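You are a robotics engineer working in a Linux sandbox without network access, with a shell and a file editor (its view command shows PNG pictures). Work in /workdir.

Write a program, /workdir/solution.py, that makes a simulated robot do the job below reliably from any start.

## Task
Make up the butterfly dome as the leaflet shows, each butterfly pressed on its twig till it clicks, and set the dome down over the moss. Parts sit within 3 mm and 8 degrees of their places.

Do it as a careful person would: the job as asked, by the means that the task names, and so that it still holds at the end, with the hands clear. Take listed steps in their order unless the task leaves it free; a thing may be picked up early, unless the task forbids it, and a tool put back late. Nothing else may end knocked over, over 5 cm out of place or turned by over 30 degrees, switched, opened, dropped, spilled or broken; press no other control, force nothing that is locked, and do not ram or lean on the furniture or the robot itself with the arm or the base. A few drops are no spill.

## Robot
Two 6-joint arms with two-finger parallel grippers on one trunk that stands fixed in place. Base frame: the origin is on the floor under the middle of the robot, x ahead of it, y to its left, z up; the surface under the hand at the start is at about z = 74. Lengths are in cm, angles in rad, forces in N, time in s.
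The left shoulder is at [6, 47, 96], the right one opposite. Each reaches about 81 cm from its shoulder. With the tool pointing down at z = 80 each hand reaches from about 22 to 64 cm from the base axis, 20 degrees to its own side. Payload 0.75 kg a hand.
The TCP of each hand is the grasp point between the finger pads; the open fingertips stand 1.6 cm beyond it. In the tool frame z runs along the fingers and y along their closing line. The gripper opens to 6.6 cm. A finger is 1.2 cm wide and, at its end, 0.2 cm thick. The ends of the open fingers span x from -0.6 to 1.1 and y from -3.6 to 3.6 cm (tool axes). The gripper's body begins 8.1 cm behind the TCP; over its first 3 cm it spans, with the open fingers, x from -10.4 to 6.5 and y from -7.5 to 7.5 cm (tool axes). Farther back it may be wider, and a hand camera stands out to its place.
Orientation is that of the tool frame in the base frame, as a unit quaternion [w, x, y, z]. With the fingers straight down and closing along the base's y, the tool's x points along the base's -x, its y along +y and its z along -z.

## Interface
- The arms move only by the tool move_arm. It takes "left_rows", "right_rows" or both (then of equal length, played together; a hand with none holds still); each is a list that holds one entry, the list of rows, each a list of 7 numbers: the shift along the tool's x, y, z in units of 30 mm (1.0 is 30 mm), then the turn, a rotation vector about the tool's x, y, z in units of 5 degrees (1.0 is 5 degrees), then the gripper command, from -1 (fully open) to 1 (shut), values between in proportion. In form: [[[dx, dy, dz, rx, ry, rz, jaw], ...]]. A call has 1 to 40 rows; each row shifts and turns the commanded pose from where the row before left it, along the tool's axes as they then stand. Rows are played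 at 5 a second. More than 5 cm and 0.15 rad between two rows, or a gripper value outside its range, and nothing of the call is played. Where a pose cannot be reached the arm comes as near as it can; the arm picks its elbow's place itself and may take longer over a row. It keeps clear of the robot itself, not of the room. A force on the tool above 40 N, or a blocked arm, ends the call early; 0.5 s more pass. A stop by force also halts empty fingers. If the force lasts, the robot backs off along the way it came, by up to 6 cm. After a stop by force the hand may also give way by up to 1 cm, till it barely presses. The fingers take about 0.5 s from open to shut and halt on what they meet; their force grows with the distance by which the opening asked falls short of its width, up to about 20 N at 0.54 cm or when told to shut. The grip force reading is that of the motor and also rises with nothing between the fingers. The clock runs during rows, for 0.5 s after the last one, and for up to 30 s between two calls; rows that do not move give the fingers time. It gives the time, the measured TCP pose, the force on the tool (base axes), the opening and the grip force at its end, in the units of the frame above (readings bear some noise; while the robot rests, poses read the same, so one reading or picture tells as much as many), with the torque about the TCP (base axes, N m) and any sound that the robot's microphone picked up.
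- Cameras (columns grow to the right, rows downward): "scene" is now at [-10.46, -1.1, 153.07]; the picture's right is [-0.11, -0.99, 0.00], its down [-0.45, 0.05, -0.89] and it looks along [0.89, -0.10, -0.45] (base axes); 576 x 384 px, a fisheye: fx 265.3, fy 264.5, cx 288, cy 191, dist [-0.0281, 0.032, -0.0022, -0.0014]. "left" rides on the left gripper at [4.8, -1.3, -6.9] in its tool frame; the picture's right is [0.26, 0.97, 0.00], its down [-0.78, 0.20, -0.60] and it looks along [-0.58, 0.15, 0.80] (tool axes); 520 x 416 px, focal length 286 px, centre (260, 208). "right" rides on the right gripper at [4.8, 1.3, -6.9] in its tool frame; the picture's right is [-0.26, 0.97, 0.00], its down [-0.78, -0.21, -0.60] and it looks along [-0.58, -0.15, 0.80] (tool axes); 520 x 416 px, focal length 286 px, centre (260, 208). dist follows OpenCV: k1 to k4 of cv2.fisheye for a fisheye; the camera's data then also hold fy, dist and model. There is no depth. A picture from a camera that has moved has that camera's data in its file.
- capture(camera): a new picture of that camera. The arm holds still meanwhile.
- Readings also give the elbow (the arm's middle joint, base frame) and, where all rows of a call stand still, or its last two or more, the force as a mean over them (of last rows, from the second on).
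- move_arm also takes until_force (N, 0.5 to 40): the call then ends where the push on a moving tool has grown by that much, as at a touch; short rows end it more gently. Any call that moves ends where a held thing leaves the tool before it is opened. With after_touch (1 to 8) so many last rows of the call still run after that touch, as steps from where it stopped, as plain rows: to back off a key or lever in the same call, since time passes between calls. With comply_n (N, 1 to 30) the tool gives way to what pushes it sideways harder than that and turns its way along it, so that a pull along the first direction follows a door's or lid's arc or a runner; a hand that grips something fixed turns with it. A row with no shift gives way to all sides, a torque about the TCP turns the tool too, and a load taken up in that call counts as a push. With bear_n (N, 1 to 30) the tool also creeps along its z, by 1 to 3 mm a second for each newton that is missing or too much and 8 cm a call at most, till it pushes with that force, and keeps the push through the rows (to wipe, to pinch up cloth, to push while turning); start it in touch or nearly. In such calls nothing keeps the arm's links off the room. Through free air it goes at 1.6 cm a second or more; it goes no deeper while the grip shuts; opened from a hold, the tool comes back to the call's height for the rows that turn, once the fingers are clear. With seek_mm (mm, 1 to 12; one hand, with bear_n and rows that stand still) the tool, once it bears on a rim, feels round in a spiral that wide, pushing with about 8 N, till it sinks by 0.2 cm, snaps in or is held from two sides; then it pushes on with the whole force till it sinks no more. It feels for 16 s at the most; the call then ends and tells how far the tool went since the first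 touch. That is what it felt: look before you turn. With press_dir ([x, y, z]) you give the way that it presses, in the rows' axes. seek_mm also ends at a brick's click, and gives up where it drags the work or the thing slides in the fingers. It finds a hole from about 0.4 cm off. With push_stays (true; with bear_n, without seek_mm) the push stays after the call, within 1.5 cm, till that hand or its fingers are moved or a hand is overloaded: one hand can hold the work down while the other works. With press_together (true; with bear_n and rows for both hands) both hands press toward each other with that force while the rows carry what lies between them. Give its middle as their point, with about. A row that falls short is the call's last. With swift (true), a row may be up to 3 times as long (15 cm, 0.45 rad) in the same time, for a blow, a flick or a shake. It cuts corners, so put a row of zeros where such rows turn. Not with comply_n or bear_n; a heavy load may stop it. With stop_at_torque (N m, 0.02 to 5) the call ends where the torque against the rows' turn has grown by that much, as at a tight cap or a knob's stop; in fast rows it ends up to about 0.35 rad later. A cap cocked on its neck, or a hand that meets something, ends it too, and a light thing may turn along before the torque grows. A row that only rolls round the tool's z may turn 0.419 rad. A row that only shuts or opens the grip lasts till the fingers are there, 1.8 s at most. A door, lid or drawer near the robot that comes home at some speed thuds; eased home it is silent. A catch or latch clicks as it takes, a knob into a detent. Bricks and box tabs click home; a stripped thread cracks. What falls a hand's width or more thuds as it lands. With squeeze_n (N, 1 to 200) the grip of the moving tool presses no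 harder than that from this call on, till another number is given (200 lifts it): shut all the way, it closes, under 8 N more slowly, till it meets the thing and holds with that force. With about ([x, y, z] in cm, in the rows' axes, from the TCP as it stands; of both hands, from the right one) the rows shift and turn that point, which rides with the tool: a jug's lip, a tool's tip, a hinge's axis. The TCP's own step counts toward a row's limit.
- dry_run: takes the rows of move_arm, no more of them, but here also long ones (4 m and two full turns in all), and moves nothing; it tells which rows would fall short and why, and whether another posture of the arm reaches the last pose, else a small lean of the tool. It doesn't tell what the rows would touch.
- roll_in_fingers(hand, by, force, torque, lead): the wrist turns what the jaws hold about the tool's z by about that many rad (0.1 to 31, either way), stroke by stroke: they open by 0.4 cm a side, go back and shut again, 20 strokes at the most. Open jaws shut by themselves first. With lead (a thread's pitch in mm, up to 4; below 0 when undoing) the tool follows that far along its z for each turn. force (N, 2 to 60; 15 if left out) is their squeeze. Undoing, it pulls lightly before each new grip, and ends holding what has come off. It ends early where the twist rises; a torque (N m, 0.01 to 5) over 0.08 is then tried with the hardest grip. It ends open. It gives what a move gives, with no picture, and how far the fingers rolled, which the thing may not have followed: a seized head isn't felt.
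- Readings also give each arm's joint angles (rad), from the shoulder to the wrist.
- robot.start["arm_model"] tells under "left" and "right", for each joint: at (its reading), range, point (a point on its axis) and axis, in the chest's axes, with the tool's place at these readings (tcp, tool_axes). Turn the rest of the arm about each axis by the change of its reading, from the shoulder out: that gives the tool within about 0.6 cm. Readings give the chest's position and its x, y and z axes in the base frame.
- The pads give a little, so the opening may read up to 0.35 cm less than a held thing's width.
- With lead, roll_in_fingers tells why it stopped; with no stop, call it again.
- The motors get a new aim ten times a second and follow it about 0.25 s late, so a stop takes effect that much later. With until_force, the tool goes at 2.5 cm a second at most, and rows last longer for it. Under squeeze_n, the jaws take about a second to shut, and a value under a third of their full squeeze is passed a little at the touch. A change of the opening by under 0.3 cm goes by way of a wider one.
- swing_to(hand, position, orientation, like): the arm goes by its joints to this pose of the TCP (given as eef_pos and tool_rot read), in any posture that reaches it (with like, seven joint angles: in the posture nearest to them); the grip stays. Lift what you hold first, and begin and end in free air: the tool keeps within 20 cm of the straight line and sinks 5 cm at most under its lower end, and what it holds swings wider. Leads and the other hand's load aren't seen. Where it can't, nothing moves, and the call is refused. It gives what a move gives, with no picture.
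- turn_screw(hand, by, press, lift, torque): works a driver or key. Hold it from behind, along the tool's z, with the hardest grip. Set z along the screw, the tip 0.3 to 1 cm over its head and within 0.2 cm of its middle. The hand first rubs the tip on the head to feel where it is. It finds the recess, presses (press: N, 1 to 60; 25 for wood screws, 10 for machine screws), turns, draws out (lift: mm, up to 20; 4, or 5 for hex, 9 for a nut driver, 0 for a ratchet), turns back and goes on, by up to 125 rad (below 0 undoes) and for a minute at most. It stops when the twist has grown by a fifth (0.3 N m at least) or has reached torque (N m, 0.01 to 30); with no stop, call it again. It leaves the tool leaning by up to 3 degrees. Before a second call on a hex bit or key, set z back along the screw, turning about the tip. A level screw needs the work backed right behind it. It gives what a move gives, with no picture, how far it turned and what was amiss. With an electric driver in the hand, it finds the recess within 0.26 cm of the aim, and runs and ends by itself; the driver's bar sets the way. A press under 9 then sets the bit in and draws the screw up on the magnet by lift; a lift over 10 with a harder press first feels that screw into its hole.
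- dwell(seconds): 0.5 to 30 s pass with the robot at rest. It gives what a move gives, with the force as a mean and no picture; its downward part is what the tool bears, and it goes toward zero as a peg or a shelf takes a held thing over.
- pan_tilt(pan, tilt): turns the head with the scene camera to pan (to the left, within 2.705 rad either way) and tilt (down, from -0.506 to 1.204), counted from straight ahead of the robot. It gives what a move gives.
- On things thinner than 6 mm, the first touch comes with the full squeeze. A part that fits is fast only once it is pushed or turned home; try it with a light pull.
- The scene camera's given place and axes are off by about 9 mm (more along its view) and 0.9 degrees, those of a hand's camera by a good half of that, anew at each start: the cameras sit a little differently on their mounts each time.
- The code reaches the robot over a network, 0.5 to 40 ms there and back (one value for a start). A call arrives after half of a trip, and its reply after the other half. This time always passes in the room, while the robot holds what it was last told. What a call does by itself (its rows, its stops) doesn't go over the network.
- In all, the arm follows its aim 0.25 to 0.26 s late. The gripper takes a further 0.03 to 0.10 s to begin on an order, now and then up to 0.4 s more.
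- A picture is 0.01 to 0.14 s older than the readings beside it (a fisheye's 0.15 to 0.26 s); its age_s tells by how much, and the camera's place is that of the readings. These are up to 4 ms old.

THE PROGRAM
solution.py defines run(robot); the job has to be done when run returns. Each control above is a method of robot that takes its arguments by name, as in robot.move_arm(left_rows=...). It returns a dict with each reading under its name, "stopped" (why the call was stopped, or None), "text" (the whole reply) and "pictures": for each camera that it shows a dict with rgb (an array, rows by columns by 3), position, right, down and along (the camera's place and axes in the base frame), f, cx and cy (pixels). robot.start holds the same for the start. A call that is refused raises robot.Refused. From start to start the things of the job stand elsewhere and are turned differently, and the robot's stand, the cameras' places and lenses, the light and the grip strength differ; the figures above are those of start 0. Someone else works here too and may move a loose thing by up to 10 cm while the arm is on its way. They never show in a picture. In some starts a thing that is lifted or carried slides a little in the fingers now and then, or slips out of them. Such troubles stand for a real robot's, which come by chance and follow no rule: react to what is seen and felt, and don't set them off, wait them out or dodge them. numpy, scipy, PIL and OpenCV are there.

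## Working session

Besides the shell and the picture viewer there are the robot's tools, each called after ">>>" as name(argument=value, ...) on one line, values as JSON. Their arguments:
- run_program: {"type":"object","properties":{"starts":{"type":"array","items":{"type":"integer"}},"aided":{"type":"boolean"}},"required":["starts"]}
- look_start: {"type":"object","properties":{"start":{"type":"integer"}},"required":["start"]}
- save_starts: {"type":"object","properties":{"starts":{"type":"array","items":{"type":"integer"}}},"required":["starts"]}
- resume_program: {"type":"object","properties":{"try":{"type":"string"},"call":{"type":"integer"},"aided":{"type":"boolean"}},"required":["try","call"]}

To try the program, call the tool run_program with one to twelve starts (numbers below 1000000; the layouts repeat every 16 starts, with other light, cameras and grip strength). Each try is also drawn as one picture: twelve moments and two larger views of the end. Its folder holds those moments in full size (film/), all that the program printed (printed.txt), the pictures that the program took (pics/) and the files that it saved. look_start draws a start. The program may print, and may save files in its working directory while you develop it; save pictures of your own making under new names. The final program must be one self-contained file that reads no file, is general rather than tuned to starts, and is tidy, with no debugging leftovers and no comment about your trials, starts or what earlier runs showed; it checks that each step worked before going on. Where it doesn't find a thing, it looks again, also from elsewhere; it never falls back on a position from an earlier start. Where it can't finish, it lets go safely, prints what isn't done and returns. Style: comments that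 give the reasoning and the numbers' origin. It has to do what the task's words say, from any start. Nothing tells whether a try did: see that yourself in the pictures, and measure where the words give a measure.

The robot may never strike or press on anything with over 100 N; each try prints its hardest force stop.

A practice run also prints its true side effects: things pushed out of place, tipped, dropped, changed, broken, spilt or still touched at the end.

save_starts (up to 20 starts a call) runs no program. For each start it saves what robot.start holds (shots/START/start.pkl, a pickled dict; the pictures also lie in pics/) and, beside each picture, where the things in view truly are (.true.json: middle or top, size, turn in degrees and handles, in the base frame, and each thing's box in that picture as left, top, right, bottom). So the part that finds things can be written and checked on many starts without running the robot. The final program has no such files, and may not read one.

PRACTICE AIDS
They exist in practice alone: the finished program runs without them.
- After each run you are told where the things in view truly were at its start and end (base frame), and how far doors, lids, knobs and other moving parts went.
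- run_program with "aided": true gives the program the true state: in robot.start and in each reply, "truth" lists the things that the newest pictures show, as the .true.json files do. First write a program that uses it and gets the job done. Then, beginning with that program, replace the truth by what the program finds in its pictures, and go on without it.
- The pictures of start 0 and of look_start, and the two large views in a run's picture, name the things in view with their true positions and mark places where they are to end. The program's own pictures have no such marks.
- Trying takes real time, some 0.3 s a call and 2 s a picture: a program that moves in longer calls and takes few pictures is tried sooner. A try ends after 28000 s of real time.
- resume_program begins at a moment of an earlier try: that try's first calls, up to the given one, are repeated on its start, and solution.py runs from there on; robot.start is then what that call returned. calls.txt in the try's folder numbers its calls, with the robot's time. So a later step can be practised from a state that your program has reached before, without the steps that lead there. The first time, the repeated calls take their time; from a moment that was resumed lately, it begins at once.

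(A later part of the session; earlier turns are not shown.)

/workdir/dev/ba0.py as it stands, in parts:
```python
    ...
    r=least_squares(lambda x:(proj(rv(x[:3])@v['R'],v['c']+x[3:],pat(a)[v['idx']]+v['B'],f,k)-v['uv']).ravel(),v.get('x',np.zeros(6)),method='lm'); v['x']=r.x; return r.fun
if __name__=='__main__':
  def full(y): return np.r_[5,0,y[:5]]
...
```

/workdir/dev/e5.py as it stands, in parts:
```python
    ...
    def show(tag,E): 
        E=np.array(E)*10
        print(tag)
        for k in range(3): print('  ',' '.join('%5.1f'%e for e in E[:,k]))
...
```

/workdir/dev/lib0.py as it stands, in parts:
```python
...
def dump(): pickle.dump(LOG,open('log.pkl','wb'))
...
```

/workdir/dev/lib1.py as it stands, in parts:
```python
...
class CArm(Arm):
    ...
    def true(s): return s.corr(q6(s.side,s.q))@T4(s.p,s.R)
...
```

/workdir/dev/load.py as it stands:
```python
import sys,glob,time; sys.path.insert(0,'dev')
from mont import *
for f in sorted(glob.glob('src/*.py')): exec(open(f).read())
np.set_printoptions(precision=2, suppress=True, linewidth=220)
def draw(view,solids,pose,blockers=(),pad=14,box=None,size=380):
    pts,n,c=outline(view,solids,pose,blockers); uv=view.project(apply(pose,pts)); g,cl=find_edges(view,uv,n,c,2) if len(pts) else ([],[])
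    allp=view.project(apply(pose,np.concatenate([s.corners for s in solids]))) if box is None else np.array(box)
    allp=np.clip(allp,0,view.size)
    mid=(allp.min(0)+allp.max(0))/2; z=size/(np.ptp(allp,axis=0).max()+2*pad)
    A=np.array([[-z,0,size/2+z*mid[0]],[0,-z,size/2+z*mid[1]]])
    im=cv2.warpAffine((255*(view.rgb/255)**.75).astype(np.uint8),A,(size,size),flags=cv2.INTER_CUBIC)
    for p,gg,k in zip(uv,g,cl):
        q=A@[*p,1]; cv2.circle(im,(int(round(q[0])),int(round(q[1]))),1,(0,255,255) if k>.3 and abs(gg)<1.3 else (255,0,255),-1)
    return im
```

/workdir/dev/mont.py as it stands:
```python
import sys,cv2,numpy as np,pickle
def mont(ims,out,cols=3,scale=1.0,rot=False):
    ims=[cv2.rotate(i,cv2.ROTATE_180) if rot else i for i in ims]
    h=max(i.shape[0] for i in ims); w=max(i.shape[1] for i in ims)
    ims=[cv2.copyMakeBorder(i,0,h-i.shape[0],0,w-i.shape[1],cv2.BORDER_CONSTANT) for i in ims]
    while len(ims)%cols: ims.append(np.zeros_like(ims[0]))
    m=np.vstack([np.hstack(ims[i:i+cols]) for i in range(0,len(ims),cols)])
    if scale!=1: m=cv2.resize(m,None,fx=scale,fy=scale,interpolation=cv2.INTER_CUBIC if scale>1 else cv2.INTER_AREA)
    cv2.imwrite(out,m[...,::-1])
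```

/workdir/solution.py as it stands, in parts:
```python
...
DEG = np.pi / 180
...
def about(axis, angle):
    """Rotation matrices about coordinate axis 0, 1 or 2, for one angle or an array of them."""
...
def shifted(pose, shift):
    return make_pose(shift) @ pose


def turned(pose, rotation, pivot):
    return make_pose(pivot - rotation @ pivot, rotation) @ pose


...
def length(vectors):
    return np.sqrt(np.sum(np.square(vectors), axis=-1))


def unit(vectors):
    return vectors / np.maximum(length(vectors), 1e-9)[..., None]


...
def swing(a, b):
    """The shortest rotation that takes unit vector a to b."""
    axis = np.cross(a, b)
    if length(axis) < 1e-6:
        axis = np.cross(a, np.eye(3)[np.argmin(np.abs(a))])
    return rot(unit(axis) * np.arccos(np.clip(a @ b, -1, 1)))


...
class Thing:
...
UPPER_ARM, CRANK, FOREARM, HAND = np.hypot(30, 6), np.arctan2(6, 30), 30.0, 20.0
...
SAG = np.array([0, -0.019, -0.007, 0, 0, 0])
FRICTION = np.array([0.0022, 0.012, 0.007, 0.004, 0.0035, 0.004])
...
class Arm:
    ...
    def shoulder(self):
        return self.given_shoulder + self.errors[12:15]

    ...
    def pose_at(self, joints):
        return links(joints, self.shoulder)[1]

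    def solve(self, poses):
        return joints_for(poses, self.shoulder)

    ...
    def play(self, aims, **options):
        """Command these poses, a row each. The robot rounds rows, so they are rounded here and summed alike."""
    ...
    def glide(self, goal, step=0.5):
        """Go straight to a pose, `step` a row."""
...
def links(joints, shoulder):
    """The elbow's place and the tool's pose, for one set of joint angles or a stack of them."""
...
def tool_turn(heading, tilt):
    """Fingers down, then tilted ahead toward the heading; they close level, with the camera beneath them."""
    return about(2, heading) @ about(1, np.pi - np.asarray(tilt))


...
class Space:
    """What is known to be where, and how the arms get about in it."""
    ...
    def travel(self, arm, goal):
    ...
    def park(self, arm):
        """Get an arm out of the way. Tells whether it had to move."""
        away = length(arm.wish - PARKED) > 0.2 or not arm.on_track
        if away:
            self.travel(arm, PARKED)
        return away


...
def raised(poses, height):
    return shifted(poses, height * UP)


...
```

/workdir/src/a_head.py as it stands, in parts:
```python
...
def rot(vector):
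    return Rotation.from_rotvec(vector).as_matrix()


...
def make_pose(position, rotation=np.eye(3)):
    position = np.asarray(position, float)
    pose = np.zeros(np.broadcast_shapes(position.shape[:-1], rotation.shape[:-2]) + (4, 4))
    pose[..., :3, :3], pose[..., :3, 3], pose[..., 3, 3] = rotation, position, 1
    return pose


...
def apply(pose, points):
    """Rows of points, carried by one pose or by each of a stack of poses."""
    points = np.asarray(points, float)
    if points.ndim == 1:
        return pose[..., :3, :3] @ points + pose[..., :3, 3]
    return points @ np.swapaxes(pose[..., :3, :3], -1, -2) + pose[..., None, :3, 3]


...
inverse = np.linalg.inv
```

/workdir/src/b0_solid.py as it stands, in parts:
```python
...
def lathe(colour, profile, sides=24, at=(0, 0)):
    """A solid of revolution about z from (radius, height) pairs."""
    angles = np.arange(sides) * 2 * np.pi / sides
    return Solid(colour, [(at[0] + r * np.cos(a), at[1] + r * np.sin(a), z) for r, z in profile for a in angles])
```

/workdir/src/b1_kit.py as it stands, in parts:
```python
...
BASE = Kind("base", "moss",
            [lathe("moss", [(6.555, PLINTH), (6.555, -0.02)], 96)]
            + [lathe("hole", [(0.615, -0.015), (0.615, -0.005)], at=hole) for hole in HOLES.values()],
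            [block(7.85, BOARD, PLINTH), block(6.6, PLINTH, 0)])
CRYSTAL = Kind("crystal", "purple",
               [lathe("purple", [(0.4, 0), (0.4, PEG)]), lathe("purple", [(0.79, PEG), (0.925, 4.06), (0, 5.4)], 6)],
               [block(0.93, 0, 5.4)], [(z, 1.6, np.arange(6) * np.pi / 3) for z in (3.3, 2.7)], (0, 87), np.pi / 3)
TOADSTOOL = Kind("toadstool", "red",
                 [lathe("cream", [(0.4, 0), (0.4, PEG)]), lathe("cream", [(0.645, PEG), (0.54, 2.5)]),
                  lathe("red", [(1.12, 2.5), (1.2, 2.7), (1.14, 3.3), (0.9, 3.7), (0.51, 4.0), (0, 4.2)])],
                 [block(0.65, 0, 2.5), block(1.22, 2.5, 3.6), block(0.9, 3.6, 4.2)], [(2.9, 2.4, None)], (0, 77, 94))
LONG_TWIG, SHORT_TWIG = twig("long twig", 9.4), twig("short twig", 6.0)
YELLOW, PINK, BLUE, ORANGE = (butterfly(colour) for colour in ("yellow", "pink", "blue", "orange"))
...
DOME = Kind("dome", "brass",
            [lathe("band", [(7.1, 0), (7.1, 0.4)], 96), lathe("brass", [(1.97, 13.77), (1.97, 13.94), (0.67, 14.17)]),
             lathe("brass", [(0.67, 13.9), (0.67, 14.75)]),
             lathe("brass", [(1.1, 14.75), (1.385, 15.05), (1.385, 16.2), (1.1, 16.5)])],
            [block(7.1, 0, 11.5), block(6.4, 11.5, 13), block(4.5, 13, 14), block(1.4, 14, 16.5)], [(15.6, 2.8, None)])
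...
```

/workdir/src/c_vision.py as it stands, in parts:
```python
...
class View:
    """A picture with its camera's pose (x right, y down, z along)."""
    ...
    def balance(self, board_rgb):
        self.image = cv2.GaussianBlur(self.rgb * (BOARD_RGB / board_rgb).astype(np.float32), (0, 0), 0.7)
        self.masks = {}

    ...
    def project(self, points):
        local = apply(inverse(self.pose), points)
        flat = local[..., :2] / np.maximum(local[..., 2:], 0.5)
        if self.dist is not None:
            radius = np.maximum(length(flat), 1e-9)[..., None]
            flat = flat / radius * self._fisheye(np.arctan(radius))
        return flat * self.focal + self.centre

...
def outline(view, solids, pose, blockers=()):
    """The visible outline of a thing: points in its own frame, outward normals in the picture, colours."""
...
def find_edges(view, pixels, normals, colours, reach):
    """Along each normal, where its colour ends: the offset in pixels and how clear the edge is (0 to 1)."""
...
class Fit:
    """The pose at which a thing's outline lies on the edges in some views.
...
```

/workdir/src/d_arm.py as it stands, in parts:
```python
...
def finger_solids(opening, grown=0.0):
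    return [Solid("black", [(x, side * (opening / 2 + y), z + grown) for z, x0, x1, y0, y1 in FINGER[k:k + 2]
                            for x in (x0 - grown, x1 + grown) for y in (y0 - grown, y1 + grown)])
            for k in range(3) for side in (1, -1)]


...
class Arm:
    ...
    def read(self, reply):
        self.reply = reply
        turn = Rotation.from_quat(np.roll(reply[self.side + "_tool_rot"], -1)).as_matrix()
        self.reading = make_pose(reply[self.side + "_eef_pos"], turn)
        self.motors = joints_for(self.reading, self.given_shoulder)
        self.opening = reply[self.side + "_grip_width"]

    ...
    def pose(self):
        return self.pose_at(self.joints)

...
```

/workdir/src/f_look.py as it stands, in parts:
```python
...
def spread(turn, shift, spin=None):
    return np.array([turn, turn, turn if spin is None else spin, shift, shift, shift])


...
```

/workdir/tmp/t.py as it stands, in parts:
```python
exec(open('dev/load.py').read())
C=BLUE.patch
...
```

View /workdir/runs/015_start4/film.png

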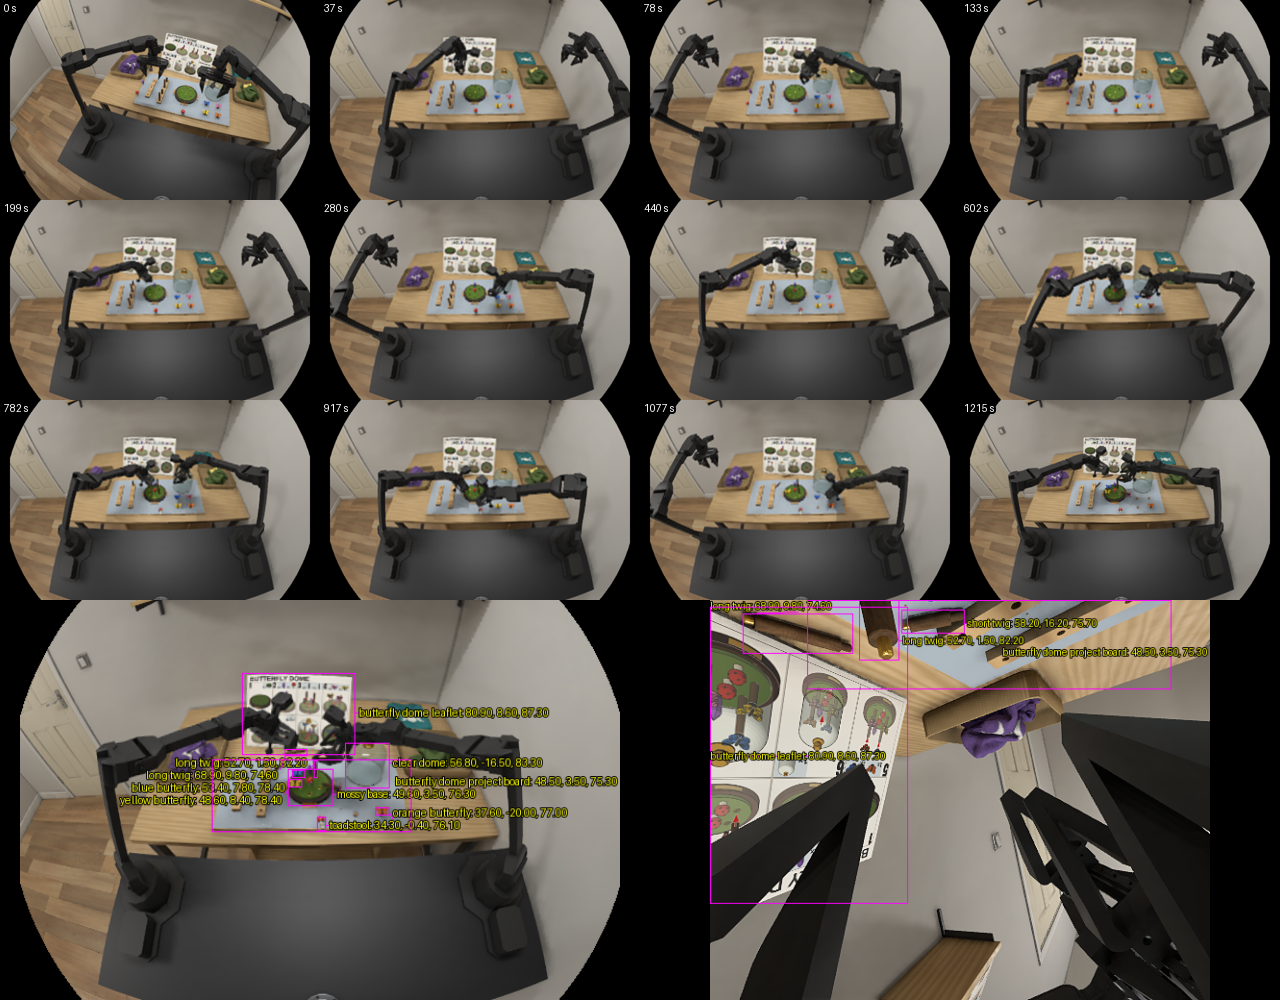

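```bash
cd /workdir
cat > dev/show.py <<'E'
exec(open('dev/load.py').read())
import pickle
KINDS={k.name:k for k in (BASE,CRYSTAL,TOADSTOOL,LONG_TWIG,SHORT_TWIG,YELLOW,PINK,BLUE,ORANGE,DOME)}
def load(run):
    return pickle.load(open(f'runs/{run}/log.pkl','rb'))
def mkview(d,pose=None):
    v=View(dict(rgb=cv2.imdecode(d['png'],1),f=d.get('f',285.9),cx=260,cy=208),d['pose'] if pose is None else pose,[(p,finger_solids(o,.08)) for p,o in d['hands']]); v.balance(d['board']); return v
if __name__=='__main__' and len(sys.argv)>2:
    V,F,S=load(sys.argv[1])[:3]; ims=[]
    for a in sys.argv[2:]:
        if a[0]=='v': ims.append(cv2.resize(cv2.imdecode(V[int(a[1:])]['png'],1)[::-1,::-1],(380,380))); continue
        f=F[int(a)]
        for n,p in f['views']:
            im=draw(mkview(V[n],p),KINDS[f['kind']].solids,f['pose'],[(q,KINDS[k].solids) for k,q in f['others']]+([(f['base'],BASE.solids[:1])] if f['kind']!='base' else []))
            cv2.putText(im,f'{a} v{n}',(4,16),0,.5,(255,255,0),1); ims.append(im)
    while len(ims)%4: ims.append(ims[0]*0)
    cv2.imwrite('tmp/show.png',np.vstack([np.hstack(ims[i:i+4]) for i in range(0,len(ims),4)])[...,::-1])
E
python3 dev/show.py 015_start4 18 19 23 41 5; python3 - <<'E'
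import pickle
V=pickle.load(open('/workdir/runs/015_start14/log.pkl','rb'))[0]
S={}
for v in V:
    for t in v['truth']:
        if t['tilt']==0: S.setdefault(t['name'],set()).add((tuple(t['size']),t['centre'][2]))
for k,s in S.items(): print(k,sorted(s)[:7])
E
grep -n "PLAN yellow" runs/015_start14/trace.txt
```

```text
445:635 PLAN yellow butterfly on the front left twig 1.01 ('right', '[ 0.2  -0.15  2.08] tilt 20 head 33') 0.3sTraceback (most recent call last):
  File "<stdin>", line 6, in <module>
KeyError: 'tilt'
```

View /workdir/tmp/show.png

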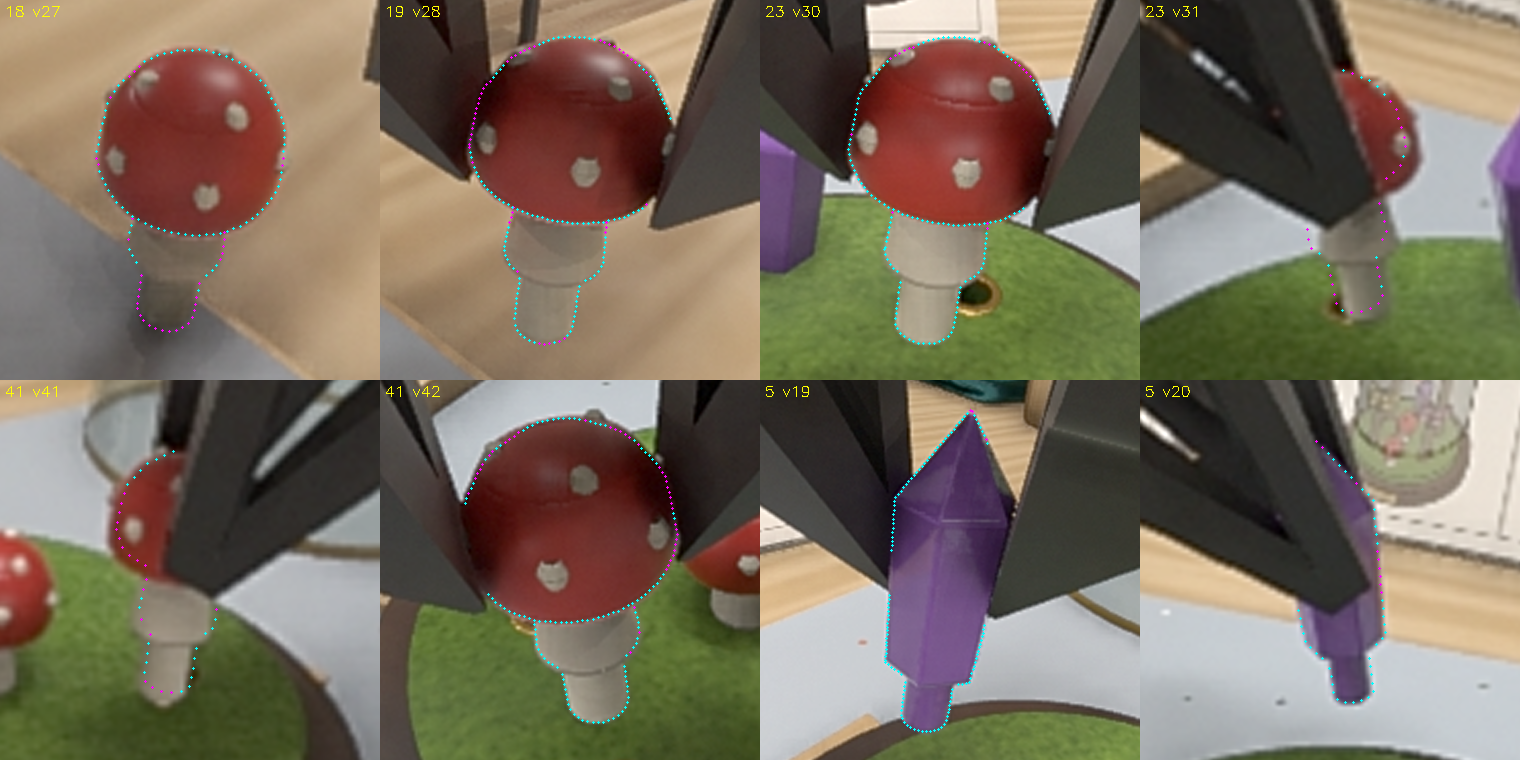

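```bash
cd /workdir; python3 - <<'E'
import pickle,glob,json
S={}
for r in ('015_start14','015_start4'):
  V=pickle.load(open(f'/workdir/runs/{r}/log.pkl','rb'))[0]
  for v in V:
    for t in v['truth']:
        if t.get('tilt')==0: S.setdefault(t['name'],set()).add((tuple(t['size']),t['centre'][2]))
for k,s in S.items(): print(k,sorted(s)[:7])
S={}
for f in glob.glob('shots/*/pics/*.true.json'):
    d=json.load(open(f)); d=d if isinstance(d,list) else d.get('things',d.get('truth'))
    for t in d:
        if 'size' in t: S.setdefault(t['name'],set()).add(tuple(t['size']))
print(S)
E
sed -n '445,560p' runs/015_start14/trace.txt | grep -v snap | cut -c1-170
```

```text
toadstool [((2.5, 2.5, 4.2), 77.2), ((2.5, 2.5, 4.2), 78.3), ((2.5, 2.5, 4.2), 80.2)]
long twig [((1.3, 1.3, 9.4), 79.9), ((1.3, 1.3, 9.4), 80.9), ((1.3, 1.3, 9.4), 82.2), ((1.3, 1.3, 9.4), 82.5), ((1.3, 1.3, 9.4), 82.8), ((1.3, 1.3, 9.4), 84.2), ((1.3, 1.3, 9.4), 84.3)]
short twig [((1.3, 1.3, 6.0), 78.2), ((1.3, 1.3, 6.0), 79.2), ((1.3, 1.3, 6.0), 80.5), ((1.3, 1.3, 6.0), 80.7), ((1.3, 1.3, 6.0), 80.9), ((1.3, 1.3, 6.0), 81.3)]
clear dome [((14.2, 14.2, 16.5), 83.3)]
blue butterfly [((4.1, 2.9, 1.8), 77.0), ((4.1, 2.9, 1.8), 78.4)]
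orange butterfly [((4.1, 2.9, 1.8), 77.0)]
yellow butterfly [((4.1, 2.9, 1.8), 77.0), ((4.1, 2.9, 1.8), 78.4), ((4.1, 2.9, 1.8), 82.4), ((4.1, 2.9, 1.8), 83.5)]
pink butterfly [((4.1, 2.9, 1.8), 77.0), ((4.1, 2.9, 1.8), 82.4)]
mossy base [((15.7, 15.7, 2.4), 76.3)]
butterfly dome project board [((66.0, 32.0, 2.7), 75.3)]
butterfly dome leaflet [((42.0, 19.3, 26.5), 87.3)]
crystal point [((1.6, 1.9, 5.4), 77.8), ((1.6, 1.9, 5.4), 78.9)]
shirt basket [((29.0, 25.0, 5.0), 76.5)]
{'toadstool': {(2.5, 2.5, 4.2)}, 'crystal point': {(1.6, 1.9, 5.4)}, 'long twig': {(1.3, 1.3, 9.4)}, 'short twig': {(1.3, 1.3, 6.0)}, 'clear dome': {(14.2, 14.2, 16.5)}, 'blue butterfly': {(4.1, 2.9, 1.8)}, 'orange butterfly': {(4.1, 2.9, 1.8)}, 'yellow butterfly': {(4.1, 2.9, 1.8)}, 'pink butterfly': {(4.1, 2.9, 1.8)}, 'mossy base': {(15.7, 15.7, 2.4)}, 'butterfly dome project board': {(66.0, 32.0, 2.7)}, 'butterfly dome leaflet': {(42.0, 19.3, 26.5)}, 'shirt basket': {(29.0, 25.0, 5.0)}}
635 PLAN yellow butterfly on the front left twig 1.01 ('right', '[ 0.2  -0.15  2.08] tilt 20 head 33') 0.3s
642   travel left [ 40.13  46.81 112.23] tilt 14 head -0 miss [-0.15 -0.23 -0.08] q [ 0.  -0.2  1.6  0.   1.5  0. ] call 339
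649   travel right [ 36.24 -17.68  83.38] tilt 20 head 33 miss [-0.19 -0.03 -0.04] q [ 0.81  0.27  2.08 -0.18  0.45  0.38] call 340
649   fit 126 yellow butterfly [0.87] [164] [ 37.89 -16.26  76.23] lean 0.8 yaw 0 moved [0.28 0.24 0.1 ] | truth err [0.29 0.25 0.1 ] tilt 0 yaw 0.0
651     glide r to [ 37.09 -17.11  80.83] miss(r,t,z mm) [-2.2  0.6 -0.1] F [-5.2, -4.8, 2.7] w 5.48 call 342
652     glide r to [ 37.44 -16.86  79.61] miss(r,t,z mm) [0.1 0.4 0.6] F [-4.6, -4.9, 3.1] w 5.48 call 343
654     glide r to [ 37.77 -16.64  78.47] miss(r,t,z mm) [0.3 1.  1. ] F [-4.7, -3.8, 2.4] w 5.48 call 344
655     glide r to [ 38.04 -16.45  77.53] miss(r,t,z mm) [-0.3 -0.4  0.7] F [-5.1, -5.5, 3.1] w 5.48 call 345
657     jaw 0 -> 4.07 7.5
659     jaw 0 -> 4.05 31.2
662     glide r to [ 37.7  -16.36  79.15] miss(r,t,z mm) [-0.2  0.8 -2.4] F [-0.2, -0.3, -6.2] w 4.05 call 348
662   fit 127 yellow butterfly [0.82] [234] [ 37.71 -16.31  78.87] lean 1.4 yaw 0 moved [ 0.07  0.01 -0.04] | truth err [0.32 0.29 0.14] tilt 1 yaw 0.0
669   travel right [48.53  1.8  86.58] tilt 19 head 34 miss [-0.29 -0.02 -0.32] q [ 0.86  0.95  0.73 -0.02  1.12  0.28] call 350
681   travel left [42.8  12.73 88.94] tilt 47 head -67 miss [-0.16 -0.04  0.06] q [-0.59  0.32  1.99 -1.33  0.43  1.72] call 352
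681   fit 128 base [0.34 0.88] [194 168] [49.84 -1.29 77.43] lean 0.0 yaw 1 moved [-0.12 -0.18  0.  ] 
681   fit 131 yellow butterfly [0.85 0.83] [ 48 230] [47.9   1.99 84.01] lean 4.9 yaw 1 moved [ 0.12  0.04 -0.08] | truth err [ 0.34  0.24 -0.02] tilt 4 yaw 1.0
681   fit 132 short twig [0.69 0.6 ] [ 78 100] [47.71  2.18 76.05] lean 1.2 yaw -19 moved [-0.1  -0.05  0.13] | truth err [ 0.39  0.22 -0.15] tilt 0 yaw -14.0
681   WATCH offset [ 0.22 -0.09  2.76] lean 4.9
684     glide r to [47.68  2.08 84.05] miss(r,t,z mm) [-2.3  1.8 -3.5] F [13.9, 17.8, -2.5] w 4.05 call 356
685     glide r to [47.68  2.08 83.65] miss(r,t,z mm) [-1.4  0.9  0.2] F [-4.5, -6.7, -1.5] w 4.05 call 357
686     glide r to [47.68  2.08 83.25] miss(r,t,z mm) [-2.   0.7 -1.8] F [-0.9, -1.6, 2.5] w 4.05 call 358
687     glide r to [47.68  2.08 82.85] miss(r,t,z mm) [-1.5 -0.6 -2.6] F [-12.6, -15.5, 0.0] w 4.05 call 359
687   fit 133 base [0.11 0.92] [199 173] [49.84 -1.14 77.43] lean 0.0 yaw 1 moved [0.01 0.15 0.  ] 
687   fit 136 yellow butterfly [0.76 0.85] [ 33 227] [47.59  1.8  82.57] lean 0.7 yaw 1 moved [-0.03 -0.13 -0.02] | truth err [ 0.38  0.19 -0.06] tilt 0 yaw 0.0
687   fit 137 short twig [0.81 0.58] [78 85] [47.67  2.13 76.1 ] lean 0.9 yaw -19 moved [-0.04 -0.05  0.05] | truth err [ 0.36  0.18 -0.1 ] tilt 0 yaw -14.0
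687   WATCH offset [-0.06 -0.25  1.27] lean 0.7
688     glide r to [47.66  2.05 82.7 ] miss(r,t,z mm) [0.5 1.1 1.5] F [-11.8, -15.7, 0.1] w 4.05 call 362
689     glide r to [47.66  2.05 82.5 ] miss(r,t,z mm) [ 0.4  1.1 -0.4] F [-6.3, -8.2, 1.5] w 4.05 call 363
690     glide r to [47.66  2.05 82.35] miss(r,t,z mm) [0.2 1.1 0.9] F [-1.1, -1.0, 2.5] w 4.05 call 364
691     glide r to [47.66  2.05 82.  ] miss(r,t,z mm) [-0.6 -0.5 -0.9] F [3.8, 5.3, 2.5] w 4.05 call 365
692     glide r to [47.66  2.05 81.7 ] miss(r,t,z mm) [ 0.6 -0.1 -0. ] F [3.7, 4.9, 3.1] w 4.05 call 366
694     glide r to [47.66  2.05 81.4 ] miss(r,t,z mm) [ 0.9 -0.5  2. ] F [-0.7, -0.7, 3.4] w 4.05 call 367
695     glide r to [47.66  2.05 81.1 ] miss(r,t,z mm) [ 1.8 -0.6  3.6] F [3.7, 4.8, 6.7] w 4.05 call 368
696     glide r to [47.66  2.05 80.8 ] miss(r,t,z mm) [ 2.8 -0.9  6.8] F [1.6, 2.1, 7.5] w 4.05 call 369
697     glide r to [47.66  2.05 80.5 ] miss(r,t,z mm) [ 4.1 -1.5  9.6] F [7.2, 9.3, 10.2] w 4.05 call 370
698     glide r to [47.66  2.05 80.2 ] miss(r,t,z mm) [ 4.4 -1.5 12.7] F [-5.5, -6.8, 9.4] w 4.05 call 371
700     glide r to [47.66  2.05 79.9 ] miss(r,t,z mm) [ 5.8 -2.  15.9] F [2.6, 3.6, 12.3] w 4.05 call 372
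701     glide r to [47.66  2.05 79.6 ] miss(r,t,z mm) [ 7.5 -3.  18.6] F [2.3, 3.6, 13.6] w 4.05 call 373
702     glide r to [47.66  2.05 79.3 ] miss(r,t,z mm) [ 8.1 -3.2 21.7] F [3.3, 4.1, 14.6] w 4.05 call 374
703     glide r to [47.66  2.05 79.  ] miss(r,t,z mm) [ 9.7 -4.  24.6] F [3.0, 3.1, 16.5] w 4.05 call 375
704     glide r to [47.66  2.05 78.7 ] miss(r,t,z mm) [10.5 -4.1 27.5] F [2.9, 3.8, 18.1] w 4.05 call 376
706     glide r to [47.66  2.05 78.4 ] miss(r,t,z mm) [11.9 -4.6 30.3] F [2.3, 2.8, 19.5] w 4.05 call 377
706   fit 138 base [0.05 0.9 ] [190 125] [49.9  -1.14 77.43] lean 0.0 yaw 1 moved [0.06 0.14 0.  ] 
706   fit 139 base [0.08] [177] [49.86 -1.27 77.44] lean 0.0 yaw 1 moved [0.02 0.02 0.01] 
706   fit 141 yellow butterfly [0.   0.85] [ 24 219] [48.42  2.51 81.47] lean 9.3 yaw 1 moved [-0.34 -0.18  0.03] | truth err [ 0.34  0.18 -0.07] tilt 10 yaw 1.0
706   fit 142 short twig [0.62 0.61] [56 82] [47.74  2.16 76.09] lean 7.6 yaw -19 moved [ 0.07  0.03 -0.01] | truth err [ 0.4   0.21 -0.14] tilt 10 yaw -14.0
706   WATCH offset [0.05 0.1  0.22] lean 9.3
708     glide r to [47.32  1.87 81.36] miss(r,t,z mm) [ 1.5 -0.9  2. ] F [-0.2, 0.3, -5.7] w 4.01 call 380
710     jaw 5.5 -> 5.51 0.0
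714     glide r to [46.26  0.95 88.98] miss(r,t,z mm) [-2.7 -0.5 -6.9] F [-0.6, -0.2, -5.9] w 5.51 call 382
714   fit 143 base [0.06 0.88] [203 198] [49.87 -1.09 77.43] lean 0.0 yaw 1 moved [ 0.03  0.19 -0.  ] 
714   fit 144 base [0.09] [193] [49.85 -1.28 77.43] lean 0.0 yaw 1 moved [ 0.01  0.01 -0.  ] 
714   fit 146 yellow butterfly [0.21 0.73] [105 157] [47.98  2.27 81.15] lean 2.7 yaw 1 moved [-0.44 -0.24 -0.32] | truth err [ 0.58  0.33 -0.38] tilt 0 yaw 0.0
714 PLAN pink butterfly on the front right twig 1.16 ('right', '[0.09 0.23 2.08] tilt 30 head -33') 0.3s
726   travel left [ 40.13  46.81 112.23] tilt 14 head -0 miss [-0.2   0.04  0.14] q [ 0.  -0.2  1.6  0.   1.5  0. ] call 386
734   travel right [ 42.9  -23.28  82.97] tilt 30 head -33 miss [-0.07  0.1  -0.09] q [ 0.8   0.45  1.86 -0.71  0.85  1.85] call 387
734   fit 147 pink butterfly [0.8] [173] [ 45.44 -24.6   76.24] lean 0.6 yaw 0 moved [0.33 0.4  0.11] | truth err [0.33 0.4  0.11] tilt 0 yaw 0.0
736     glide r to [ 44.11 -23.41  80.56] miss(r,t,z mm) [-1.5  1.1  1. ] F [-6.5, -5.0, 2.7] w 5.51 call 389
737     glide r to [ 44.66 -23.77  79.44] miss(r,t,z mm) [-0.3  1.3 -0.4] F [-6.1, -4.3, 3.3] w 5.51 call 390
739     glide r to [ 45.16 -24.11  78.4 ] miss(r,t,z mm) [0.8 0.5 0.7] F [-5.5, -5.6, 4.1] w 5.51 call 391
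740     glide r to [ 45.57 -24.39  77.54] miss(r,t,z mm) [ 0.4 -0.2 -0.4] F [-5.7, -6.0, 3.2] w 5.51 call 392
742     jaw 0 -> 3.99 6.8
744     jaw 0 -> 3.97 30.8
747     glide r to [ 45.22 -24.51  79.31] miss(r,t,z mm) [ 0.3  0.  -2.3] F [2.4, 0.9, -6.4] w 3.97 call 395
747   fit 148 pink butterfly [0.84] [263] [ 45.3  -24.38  79.06] lean 1.0 yaw 4 moved [ 0.07  0.11 -0.02] | truth err [0.29 0.43 0.03] tilt 1 yaw 4.0
756   travel right [48.42 -4.64 86.69] tilt 29 head -37 miss [-0.34  0.27  0.03] q [ 0.94  1.05  0.56 -0.5   1.53  1.61] call 397
767   travel left [52.02  7.47 87.69] tilt 54 head -111 miss [-0.16 -0.01 -0.14] q [-0.44  0.99  0.86 -0.97  1.35  1.75] call 399
767   fit 149 base [0.66 0.65] [87 79] [49.99 -1.15 77.43] lean 0.0 yaw 2 moved [0.15 0.13 0.  ] 
767   fit 152 pink butterfly [0.37 0.82] [ 41 255] [47.81 -4.43 84.6 ] lean 1.2 yaw 1 moved [ 0.02 -0.1  -0.1 ] | truth err [0.41 0.36 0.17] tilt 2 yaw 1.0
767   fit 153 short twig [0.68 0.65] [ 62 114] [48.01 -4.58 76.19] lean 1.0 yaw -99 moved [-0.08 -0.01  0.02] | truth err [ 0.57  0.34 -0.01] tilt 0 yaw 254.0
767   WATCH offset [-0.13  0.11  3.21] lean 1.2
768     glide r to [47.93 -4.54 84.19] miss(r,t,z mm) [-1.2  1.  -3.9] F [14.3, 20.9, -2.0] w 3.97 call 403
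769     glide r to [47.93 -4.54 83.79] miss(r,t,z mm) [-2.5  1.3 -6.8] F [11.7, 17.8, 0.3] w 3.97 call 404
770     glide r to [47.93 -4.54 83.39] miss(r,t,z mm) [-2.2  0.2 -2.4] F [2.9, 4.7, 0.5] w 3.97 call 405
772     glide r to [47.93 -4.54 82.99] miss(r,t,z mm) [-0.7  0.1  0.8] F [-11.1, -17.3, -0.2] w 3.97 call 406
772   fit 154 base [0.62 0.96] [100  93] [49.9  -1.05 77.43] lean 0.0 yaw 1 moved [-0.09  0.11  0.  ] 
772   fit 157 pink butterfly [0.84 0.81] [ 38 259] [47.9  -4.56 83.11] lean 0.8 yaw 1 moved [0.01 0.04 0.05] | truth err [ 0.38  0.45 -0.02] tilt 1 yaw 2.0
772   fit 158 short twig [0.6  0.64] [ 62 129] [47.98 -4.57 76.18] lean 1.7 yaw -99 moved [-0.04  0.01 -0.01] | truth err [ 0.51  0.39 -0.02] tilt 0 yaw 254.0
772   WATCH offset [ 0.05 -0.09  1.74] lean 0.8
773     glide r to [47.85 -4.47 82.78] miss(r,t,z mm) [1.1 1.  4.5] F [-9.8, -16.3, 0.5] w 3.97 call 409
774     glide r to [47.85 -4.47 82.58] miss(r,t,z mm) [ 0.9  0.3 -1. ] F [5.3, 6.7, 2.5] w 3.96 call 410
775     glide r to [47.85 -4.47 82.43] miss(r,t,z mm) [-0.7  0.2 -1. ] F [-11.0, -15.8, 0.0] w 3.96 call 411
776     glide r to [47.85 -4.47 82.08] miss(r,t,z mm) [-0.3  0.2  2. ] F [-4.7, -5.9, 2.3] w 3.96 call 412
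777     glide r to [47.85 -4.47 81.78] miss(r,t,z mm) [0.1 0.2 1.7] F [-5.8, -8.1, 0.9] w 3.96 call 413
778     glide r to [47.85 -4.47 81.48] miss(r,t,z mm) [-0.1  0.2  1.2] F [-6.6, -8.3, 2.2] w 3.96 call 414
779     glide r to [47.85 -4.47 81.18] miss(r,t,z mm) [1.1 0.2 3.5] F [1.8, 2.4, 2.9] w 3.96 call 415
780     glide r to [47.85 -4.47 80.88] miss(r,t,z mm) [ 1.2 -0.   6.1] F [2.8, 7.3, 8.6] w 3.96 call 416
782     glide r to [47.85 -4.47 80.58] miss(r,t,z mm) [ 1.4 -0.3  9.1] F [1.3, 5.9, 9.9] w 3.96 call 417
783     glide r to [47.85 -4.47 80.28] miss(r,t,z mm) [ 1.7 -1.1 12. ] F [-4.2, -3.4, 10.7] w 3.96 call 418
784     glide r to [47.85 -4.47 79.98] miss(r,t,z mm) [ 1.9 -1.3 14.9] F [-5.5, -4.9, 13.6] w 3.96 call 419
785     glide r to [47.85 -4.47 79.68] miss(r,t,z mm) [ 2.5 -1.6 17.8] F [-1.9, 0.4, 14.4] w 3.96 call 420
786     glide r to [47.85 -4.47 79.38] miss(r,t,z mm) [ 4.3 -2.6 19.8] F [2.8, 4.3, 15.0] w 3.87 call 421
788     glide r to [47.85 -4.47 79.08] miss(r,t,z mm) [ 5.7 -3.  22.3] F [-10.5, -13.5, 17.7] w 3.86 call 422
789     glide r to [47.85 -4.47 78.78] miss(r,t,z mm) [ 6.  -3.5 25.2] F [-9.7, -13.1, 20.3] w 3.86 call 423
790     glide r to [47.85 -4.47 78.48] miss(r,t,z mm) [ 6.6 -3.9 28. ] F [-6.9, -8.0, 20.7] w 3.84 call 424
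```

```bash
cd /workdir; grep -B2 -A1 "heard" runs/015_start14/trace.txt | cut -c1-150; tail -22 runs/015_start14/trace.txt | cut -c1-170
cat > dev/shape2.py <<'E'
import sys; sys.argv=sys.argv[:1]
exec(open('dev/show.py').read())
def toad(p):
    return [lathe("cream", [(p[0]-.08, 0),(p[0], .08), (p[0], p[1])]), lathe("cream", [(p[2], p[1]), (p[3], p[4])]),
            lathe("red", [(p[5], p[4]), (p[6], p[4]+.2), (p[7], 3.3), (p[8], 3.7), (p[9], 4.0), (0, p[10])])]
p0=np.array([.4,1.2,.645,.54,2.5,1.12,1.2,1.14,.9,.51,4.2])
groups=[]
for run in ('015_start4','015_start14'):
    V,F,S=load(run)
    for i,f in enumerate(F):
        if f['kind']!='toadstool' or len(f['views'])<2: continue
        vs=[]
        for n,pp in f['views']:
            v=mkview(V[n],pp); bl=[(q,KINDS[k].solids) for k,q in f['others']]+[(f['pose'],TOADSTOOL.solids)]
            g=Fit([v],BASE.solids,f['base'],spread(.004,.3),bl,reaches=(16,12,8,5,3,2,2))
            if g.share>.7 and g.counts[0]>150: v.pose=f['base']@inverse(g.pose)@v.pose; vs.append(v)
        if len(vs)==2:
            g=Fit(vs,toad(p0*1.04),f['pose'],spread(.05,.5),[(f['base'],BASE.solids[:1])],reaches=(16,12,8,8,5,3,2,2))
            if g.shares.min()>.55: groups.append([vs,g.pose,f['base']]); print(run,i,g.shares,g.counts,g.pose[:3,3]-f['base'][:3,3])
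p=p0*1.03
for it in range(4):
    data=[]
    for vs,P,B in groups:
        d=[]
        for v in vs:
            pts,n,c=outline(v,toad(p),P,[(B,BASE.solids[:1])]); uv=v.project(apply(P,pts)); g,cl=find_edges(v,uv,n,c,2); k=cl>.4
            d.append((v,(uv+g[:,None]*n)[k],c[k]))
        data.append(d)
    def res(x):
        sol=toad(x[:len(p)]); out=[(x[:len(p)]-p0)/.3]
        for j,((vs,P,B),d) in enumerate(zip(groups,data)):
            y=x[len(p)+6*j:][:6]; Q=P@make_pose(y[3:],rot(y[:3])); out.append(y[2:3]*100)
            for v,e,c in d:
                ds=[]
                for s in sol:
                    h=ConvexHull(v.project(apply(Q,s.corners))).equations; ds.append(np.max(e@h[:,:2].T+h[:,2],axis=1))
                out.append(np.where(c=='red',ds[2],np.minimum(ds[0],ds[1])))
        return np.concatenate(out)
    r=least_squares(res,np.r_[p,np.zeros(6*len(groups))],loss='soft_l1',f_scale=.5,max_nfev=4); p=r.x[:len(p)]
    for j,g in enumerate(groups): y=r.x[len(p)+6*j:][:6]; g[1]=g[1]@make_pose(y[3:],rot(y[:3]))
    print(p.round(3).tolist(),np.median(np.abs(r.fun)))
E
timeout 550 python3 dev/shape2.py
```

```text
692     glide r to [47.66  2.05 81.7 ] miss(r,t,z mm) [ 0.6 -0.1 -0. ] F [3.7, 4.9, 3.1] w 4.05 call 366
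694     glide r to [47.66  2.05 81.4 ] miss(r,t,z mm) [ 0.9 -0.5  2. ] F [-0.7, -0.7, 3.4] w 4.05 call 367
695   TEXT ['heard: snap']
695     glide r to [47.66  2.05 81.1 ] miss(r,t,z mm) [ 1.8 -0.6  3.6] F [3.7, 4.8, 6.7] w 4.05 call 368
--
777     glide r to [47.85 -4.47 81.78] miss(r,t,z mm) [0.1 0.2 1.7] F [-5.8, -8.1, 0.9] w 3.96 call 413
778     glide r to [47.85 -4.47 81.48] miss(r,t,z mm) [-0.1  0.2  1.2] F [-6.6, -8.3, 2.2] w 3.96 call 414
779   TEXT ['heard: snap']
779     glide r to [47.85 -4.47 81.18] miss(r,t,z mm) [1.1 0.2 3.5] F [1.8, 2.4, 2.9] w 3.96 call 415
790   fit 159 base [0.41 0.69] [104  91] [49.96 -0.99 77.43] lean 0.0 yaw 1 moved [0.06 0.06 0.  ] 
790   fit 162 pink butterfly [0.69 0.83] [ 32 237] [48.35 -4.21 81.47] lean 3.7 yaw 2 moved [-0.2  -0.06  0.2 ] | truth err [ 0.38  0.43 -0.06] tilt 4 yaw 2.0
790   fit 163 short twig [0.61 0.48] [38 92] [47.99 -4.54 76.18] lean 5.9 yaw -99 moved [ 0.01  0.03 -0.  ] | truth err [ 0.44  0.43 -0.04] tilt 5 yaw 254.0
790   WATCH offset [ 0.09 -0.13  0.13] lean 3.7
793     glide r to [47.66 -4.53 81.58] miss(r,t,z mm) [ 2.  -2.7  0.8] F [5.6, 6.2, -6.8] w 3.84 call 427
795     jaw 5.5 -> 5.52 0.0
799     glide r to [45.78 -2.77 88.4 ] miss(r,t,z mm) [ 1.1  0.8 -1.7] F [-2.8, -5.7, -3.9] w 5.52 call 429
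799   snap 113 left eye [53.14 14.47 87.59]
799   snap 114 right eye [40.05  3.06 92.53]
799   fit 164 base [0.19 0.83] [ 98 108] [49.84 -1.24 77.43] lean 0.0 yaw -0 moved [-0.12 -0.25  0.  ] 
799   fit 167 pink butterfly [0.8  0.81] [103 169] [47.76 -4.62 81.51] lean 1.5 yaw 1 moved [-0.58 -0.42  0.04] | truth err [ 0.45  0.4  -0.02] tilt 0 yaw 1.0
799 PLAN blue butterfly on the rear left twig 0.00 None 0.2s
799 Traceback (most recent call last):
  File "solution.py", line 1175, in run
    try: _run(_Robot(robot))
         ~~~~^^^^^^^^^^^^^^^
  File "solution.py", line 1114, in run
    arm,g,w=p; b.pick(arm,thing,g,w); b.place(arm,seat,w)
    ^^^^^^^
TypeError: cannot unpack non-iterable NoneType object

799 cpu 26.555887159
015_start4 23 [0.74 0.86] [157  44] [-0.09 -0.44  2.41]
015_start4 41 [0.86 0.68] [ 42 145] [-4.72 -0.01  2.24]
015_start4 45 [0.81 0.64] [ 36 148] [-4.81 -0.23  0.62]
015_start4 49 [0.82 0.55] [ 39 147] [-4.38  0.23  0.17]
015_start4 53 [0.97 0.68] [ 40 148] [-4.82 -0.05  1.87]
015_start4 57 [0.9 0.6] [ 40 146] [-4.79 -0.17  0.43]
015_start4 61 [0.79 0.55] [ 39 149] [-4.49  0.2   0.19]
015_start4 65 [1.   0.68] [ 39 148] [-4.81 -0.17  1.75]
015_start4 69 [0.88 0.66] [ 41 147] [-4.67 -0.02  0.74]
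015_start4 77 [0.95 0.71] [ 41 151] [-4.77 -0.16  1.96]
015_start4 85 [0.65 0.57] [ 37 147] [-4.47  0.32  0.23]
015_start4 89 [0.97 0.68] [ 40 154] [-4.68 -0.09  1.93]
015_start4 101 [0.97 0.68] [ 39 156] [-4.5   0.13  2.13]
015_start4 105 [0.79 0.6 ] [ 38 154] [-4.62 -0.05  0.49]
015_start4 109 [0.84 0.57] [ 38 157] [-4.37  0.33  0.17]
015_start4 113 [0.95 0.65] [ 39 153] [-4.58  0.1   1.99]
015_start14 23 [0.8  0.74] [ 46 136] [0.13 0.18 2.25]
015_start14 31 [0.62 0.59] [ 24 114] [-0.06  0.06 -0.98]
015_start14 53 [0.62 0.75] [106  44] [-4.7  -0.08 -1.16]
[0.404, 1.264, 0.679, 0.514, 2.565, 1.124, 1.212, 1.22, 1.028, 0.663, 4.389] 0.21740423418140153
[0.407, 1.255, 0.68, 0.513, 2.544, 1.126, 1.199, 1.219, 1.032, 0.717, 4.35] 0.22774205135857528
[0.403, 1.273, 0.681, 0.51, 2.569, 1.129, 1.202, 1.218, 1.047, 0.774, 4.364] 0.21085514444385467
[0.404, 1.278, 0.681, 0.507, 2.58, 1.132, 1.193, 1.221, 1.052, 0.792, 4.372] 0.2086542758523251
```

```bash
cd /workdir; cat > dev/e11.py <<'E'

import pickle
def lead_for(arm,joints,sense):
    lead = SAG + sense * FRICTION
    lead[1] *= length(apply(arm.pose_at(joints), [0, 0, -10])[:2] - arm.shoulder[:2]) / 54
    return lead
def run(robot):
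    b=Space(robot); rng=np.random.default_rng(int(abs(robot.start['left_eef_pos'][0])*1000+np.sum(robot.start['pictures']['left']['rgb'][100])))
    for a in b.arms: b.park(a)
    arm=b.arms[0]; b.things=[Thing(DOME,make_pose([60,-40,75]))]
    r=robot.capture(camera='left'); print([k for k in r], r['pictures']['left']['position'], r['pictures']['left']['right'],r['left_tool_rot'])
    LOG=[]; RES=[]; point=np.array([1.8,0,3.5])
    def send(qs):
        arm.play([links(q,arm.given_shoulder)[1] for q in qs]); LOG.append((arm.aim,arm.reading,arm.reply['left_force'],arm.reply['left_wrist_torque'],arm.reply['left_joint angles'] if 'left_joint angles' in arm.reply else None,arm.reply['time']))
    for pi,(pos,head,tilt) in enumerate((((45,25,82),-30,25),((60,16,82),-60,30),((67,13,85),-10,60))):
        T0=make_pose(pos,tool_turn(head*DEG,tilt*DEG)); b.travel(arm,arm.solve(raised(T0,3)))
        for trial in range(4):
          for variant in 'ABCD':
            arm.wish=arm.joints; arm.trim=np.zeros(3)
            arm.glide(shifted(T0,np.r_[rng.normal(0,1,2),5]),.6); arm.glide(raised(T0,2.5),.6)
            T=shifted(turned(T0,rot(rng.normal(0,.02,3)),apply(T0,point)),np.r_[rng.normal(0,.15,2),0])
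            extra=np.zeros((2,6)); trim=np.zeros(3); out=[]; corr=np.zeros(3); J=np.arange(6); sense=np.sign(arm.sense+1e-9)
            for h in (2,1.6,1.2,.8,.6,.4,.2,0,-.2):
                if h==.6: corr=np.r_[rng.normal(0,.08,2),0]
                goal=shifted(raised(T,h),corr); target=apply(goal,point)
                if variant in 'AC':
                    t=arm.solve(goal); a=arm.joints
                    sense=np.where(np.abs(t-a)>.0008,np.sign(t-a),sense); i=(sense>0).astype(int)
                    lead=lead_for(arm,t,sense*(1 if variant=='A' else .8))+extra[i,J]
                    send([a+(t-a)*s+lead for s in (1/3,2/3,1)])
                    extra[i,J]+=(.5 if variant=='A' else .8)*(t-arm.joints)
                else:
                    g=raised(T,h); wrist=apply(g,[0,0,-HAND]); lever=apply(g,point)-wrist; d=trim+corr; d[2]=-(d[:2]@lever[:2])/lever[2]
                    t=arm.solve(turned(g,swing(unit(lever),unit(lever+d)),wrist)); w=arm.wish
                    s2=np.clip(sense+4*(t-w)/FRICTION,-1,1)
                    if h<1.5: s2[:3]=sense[:3]
                    if variant=='D' and h<1.9: s2[[0,2]]=0
                    sense=s2; send([w+(t-w)*s+lead_for(arm,t,sense) for s in (1/3,2/3,1)]); arm.wish=t
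                    if h<1.9: trim+=.6*(target-apply(arm.pose,point))*[1,1,0]
                out.append(about(2,-arm.wish[0])@(apply(arm.pose,point)-target)*10)
            RES.append((pi,variant,np.array(out)))
    pickle.dump((LOG,RES),open('log.pkl','wb'))
E
cat src/*.py dev/e11.py > solution.py
```

```text
(no output)
```

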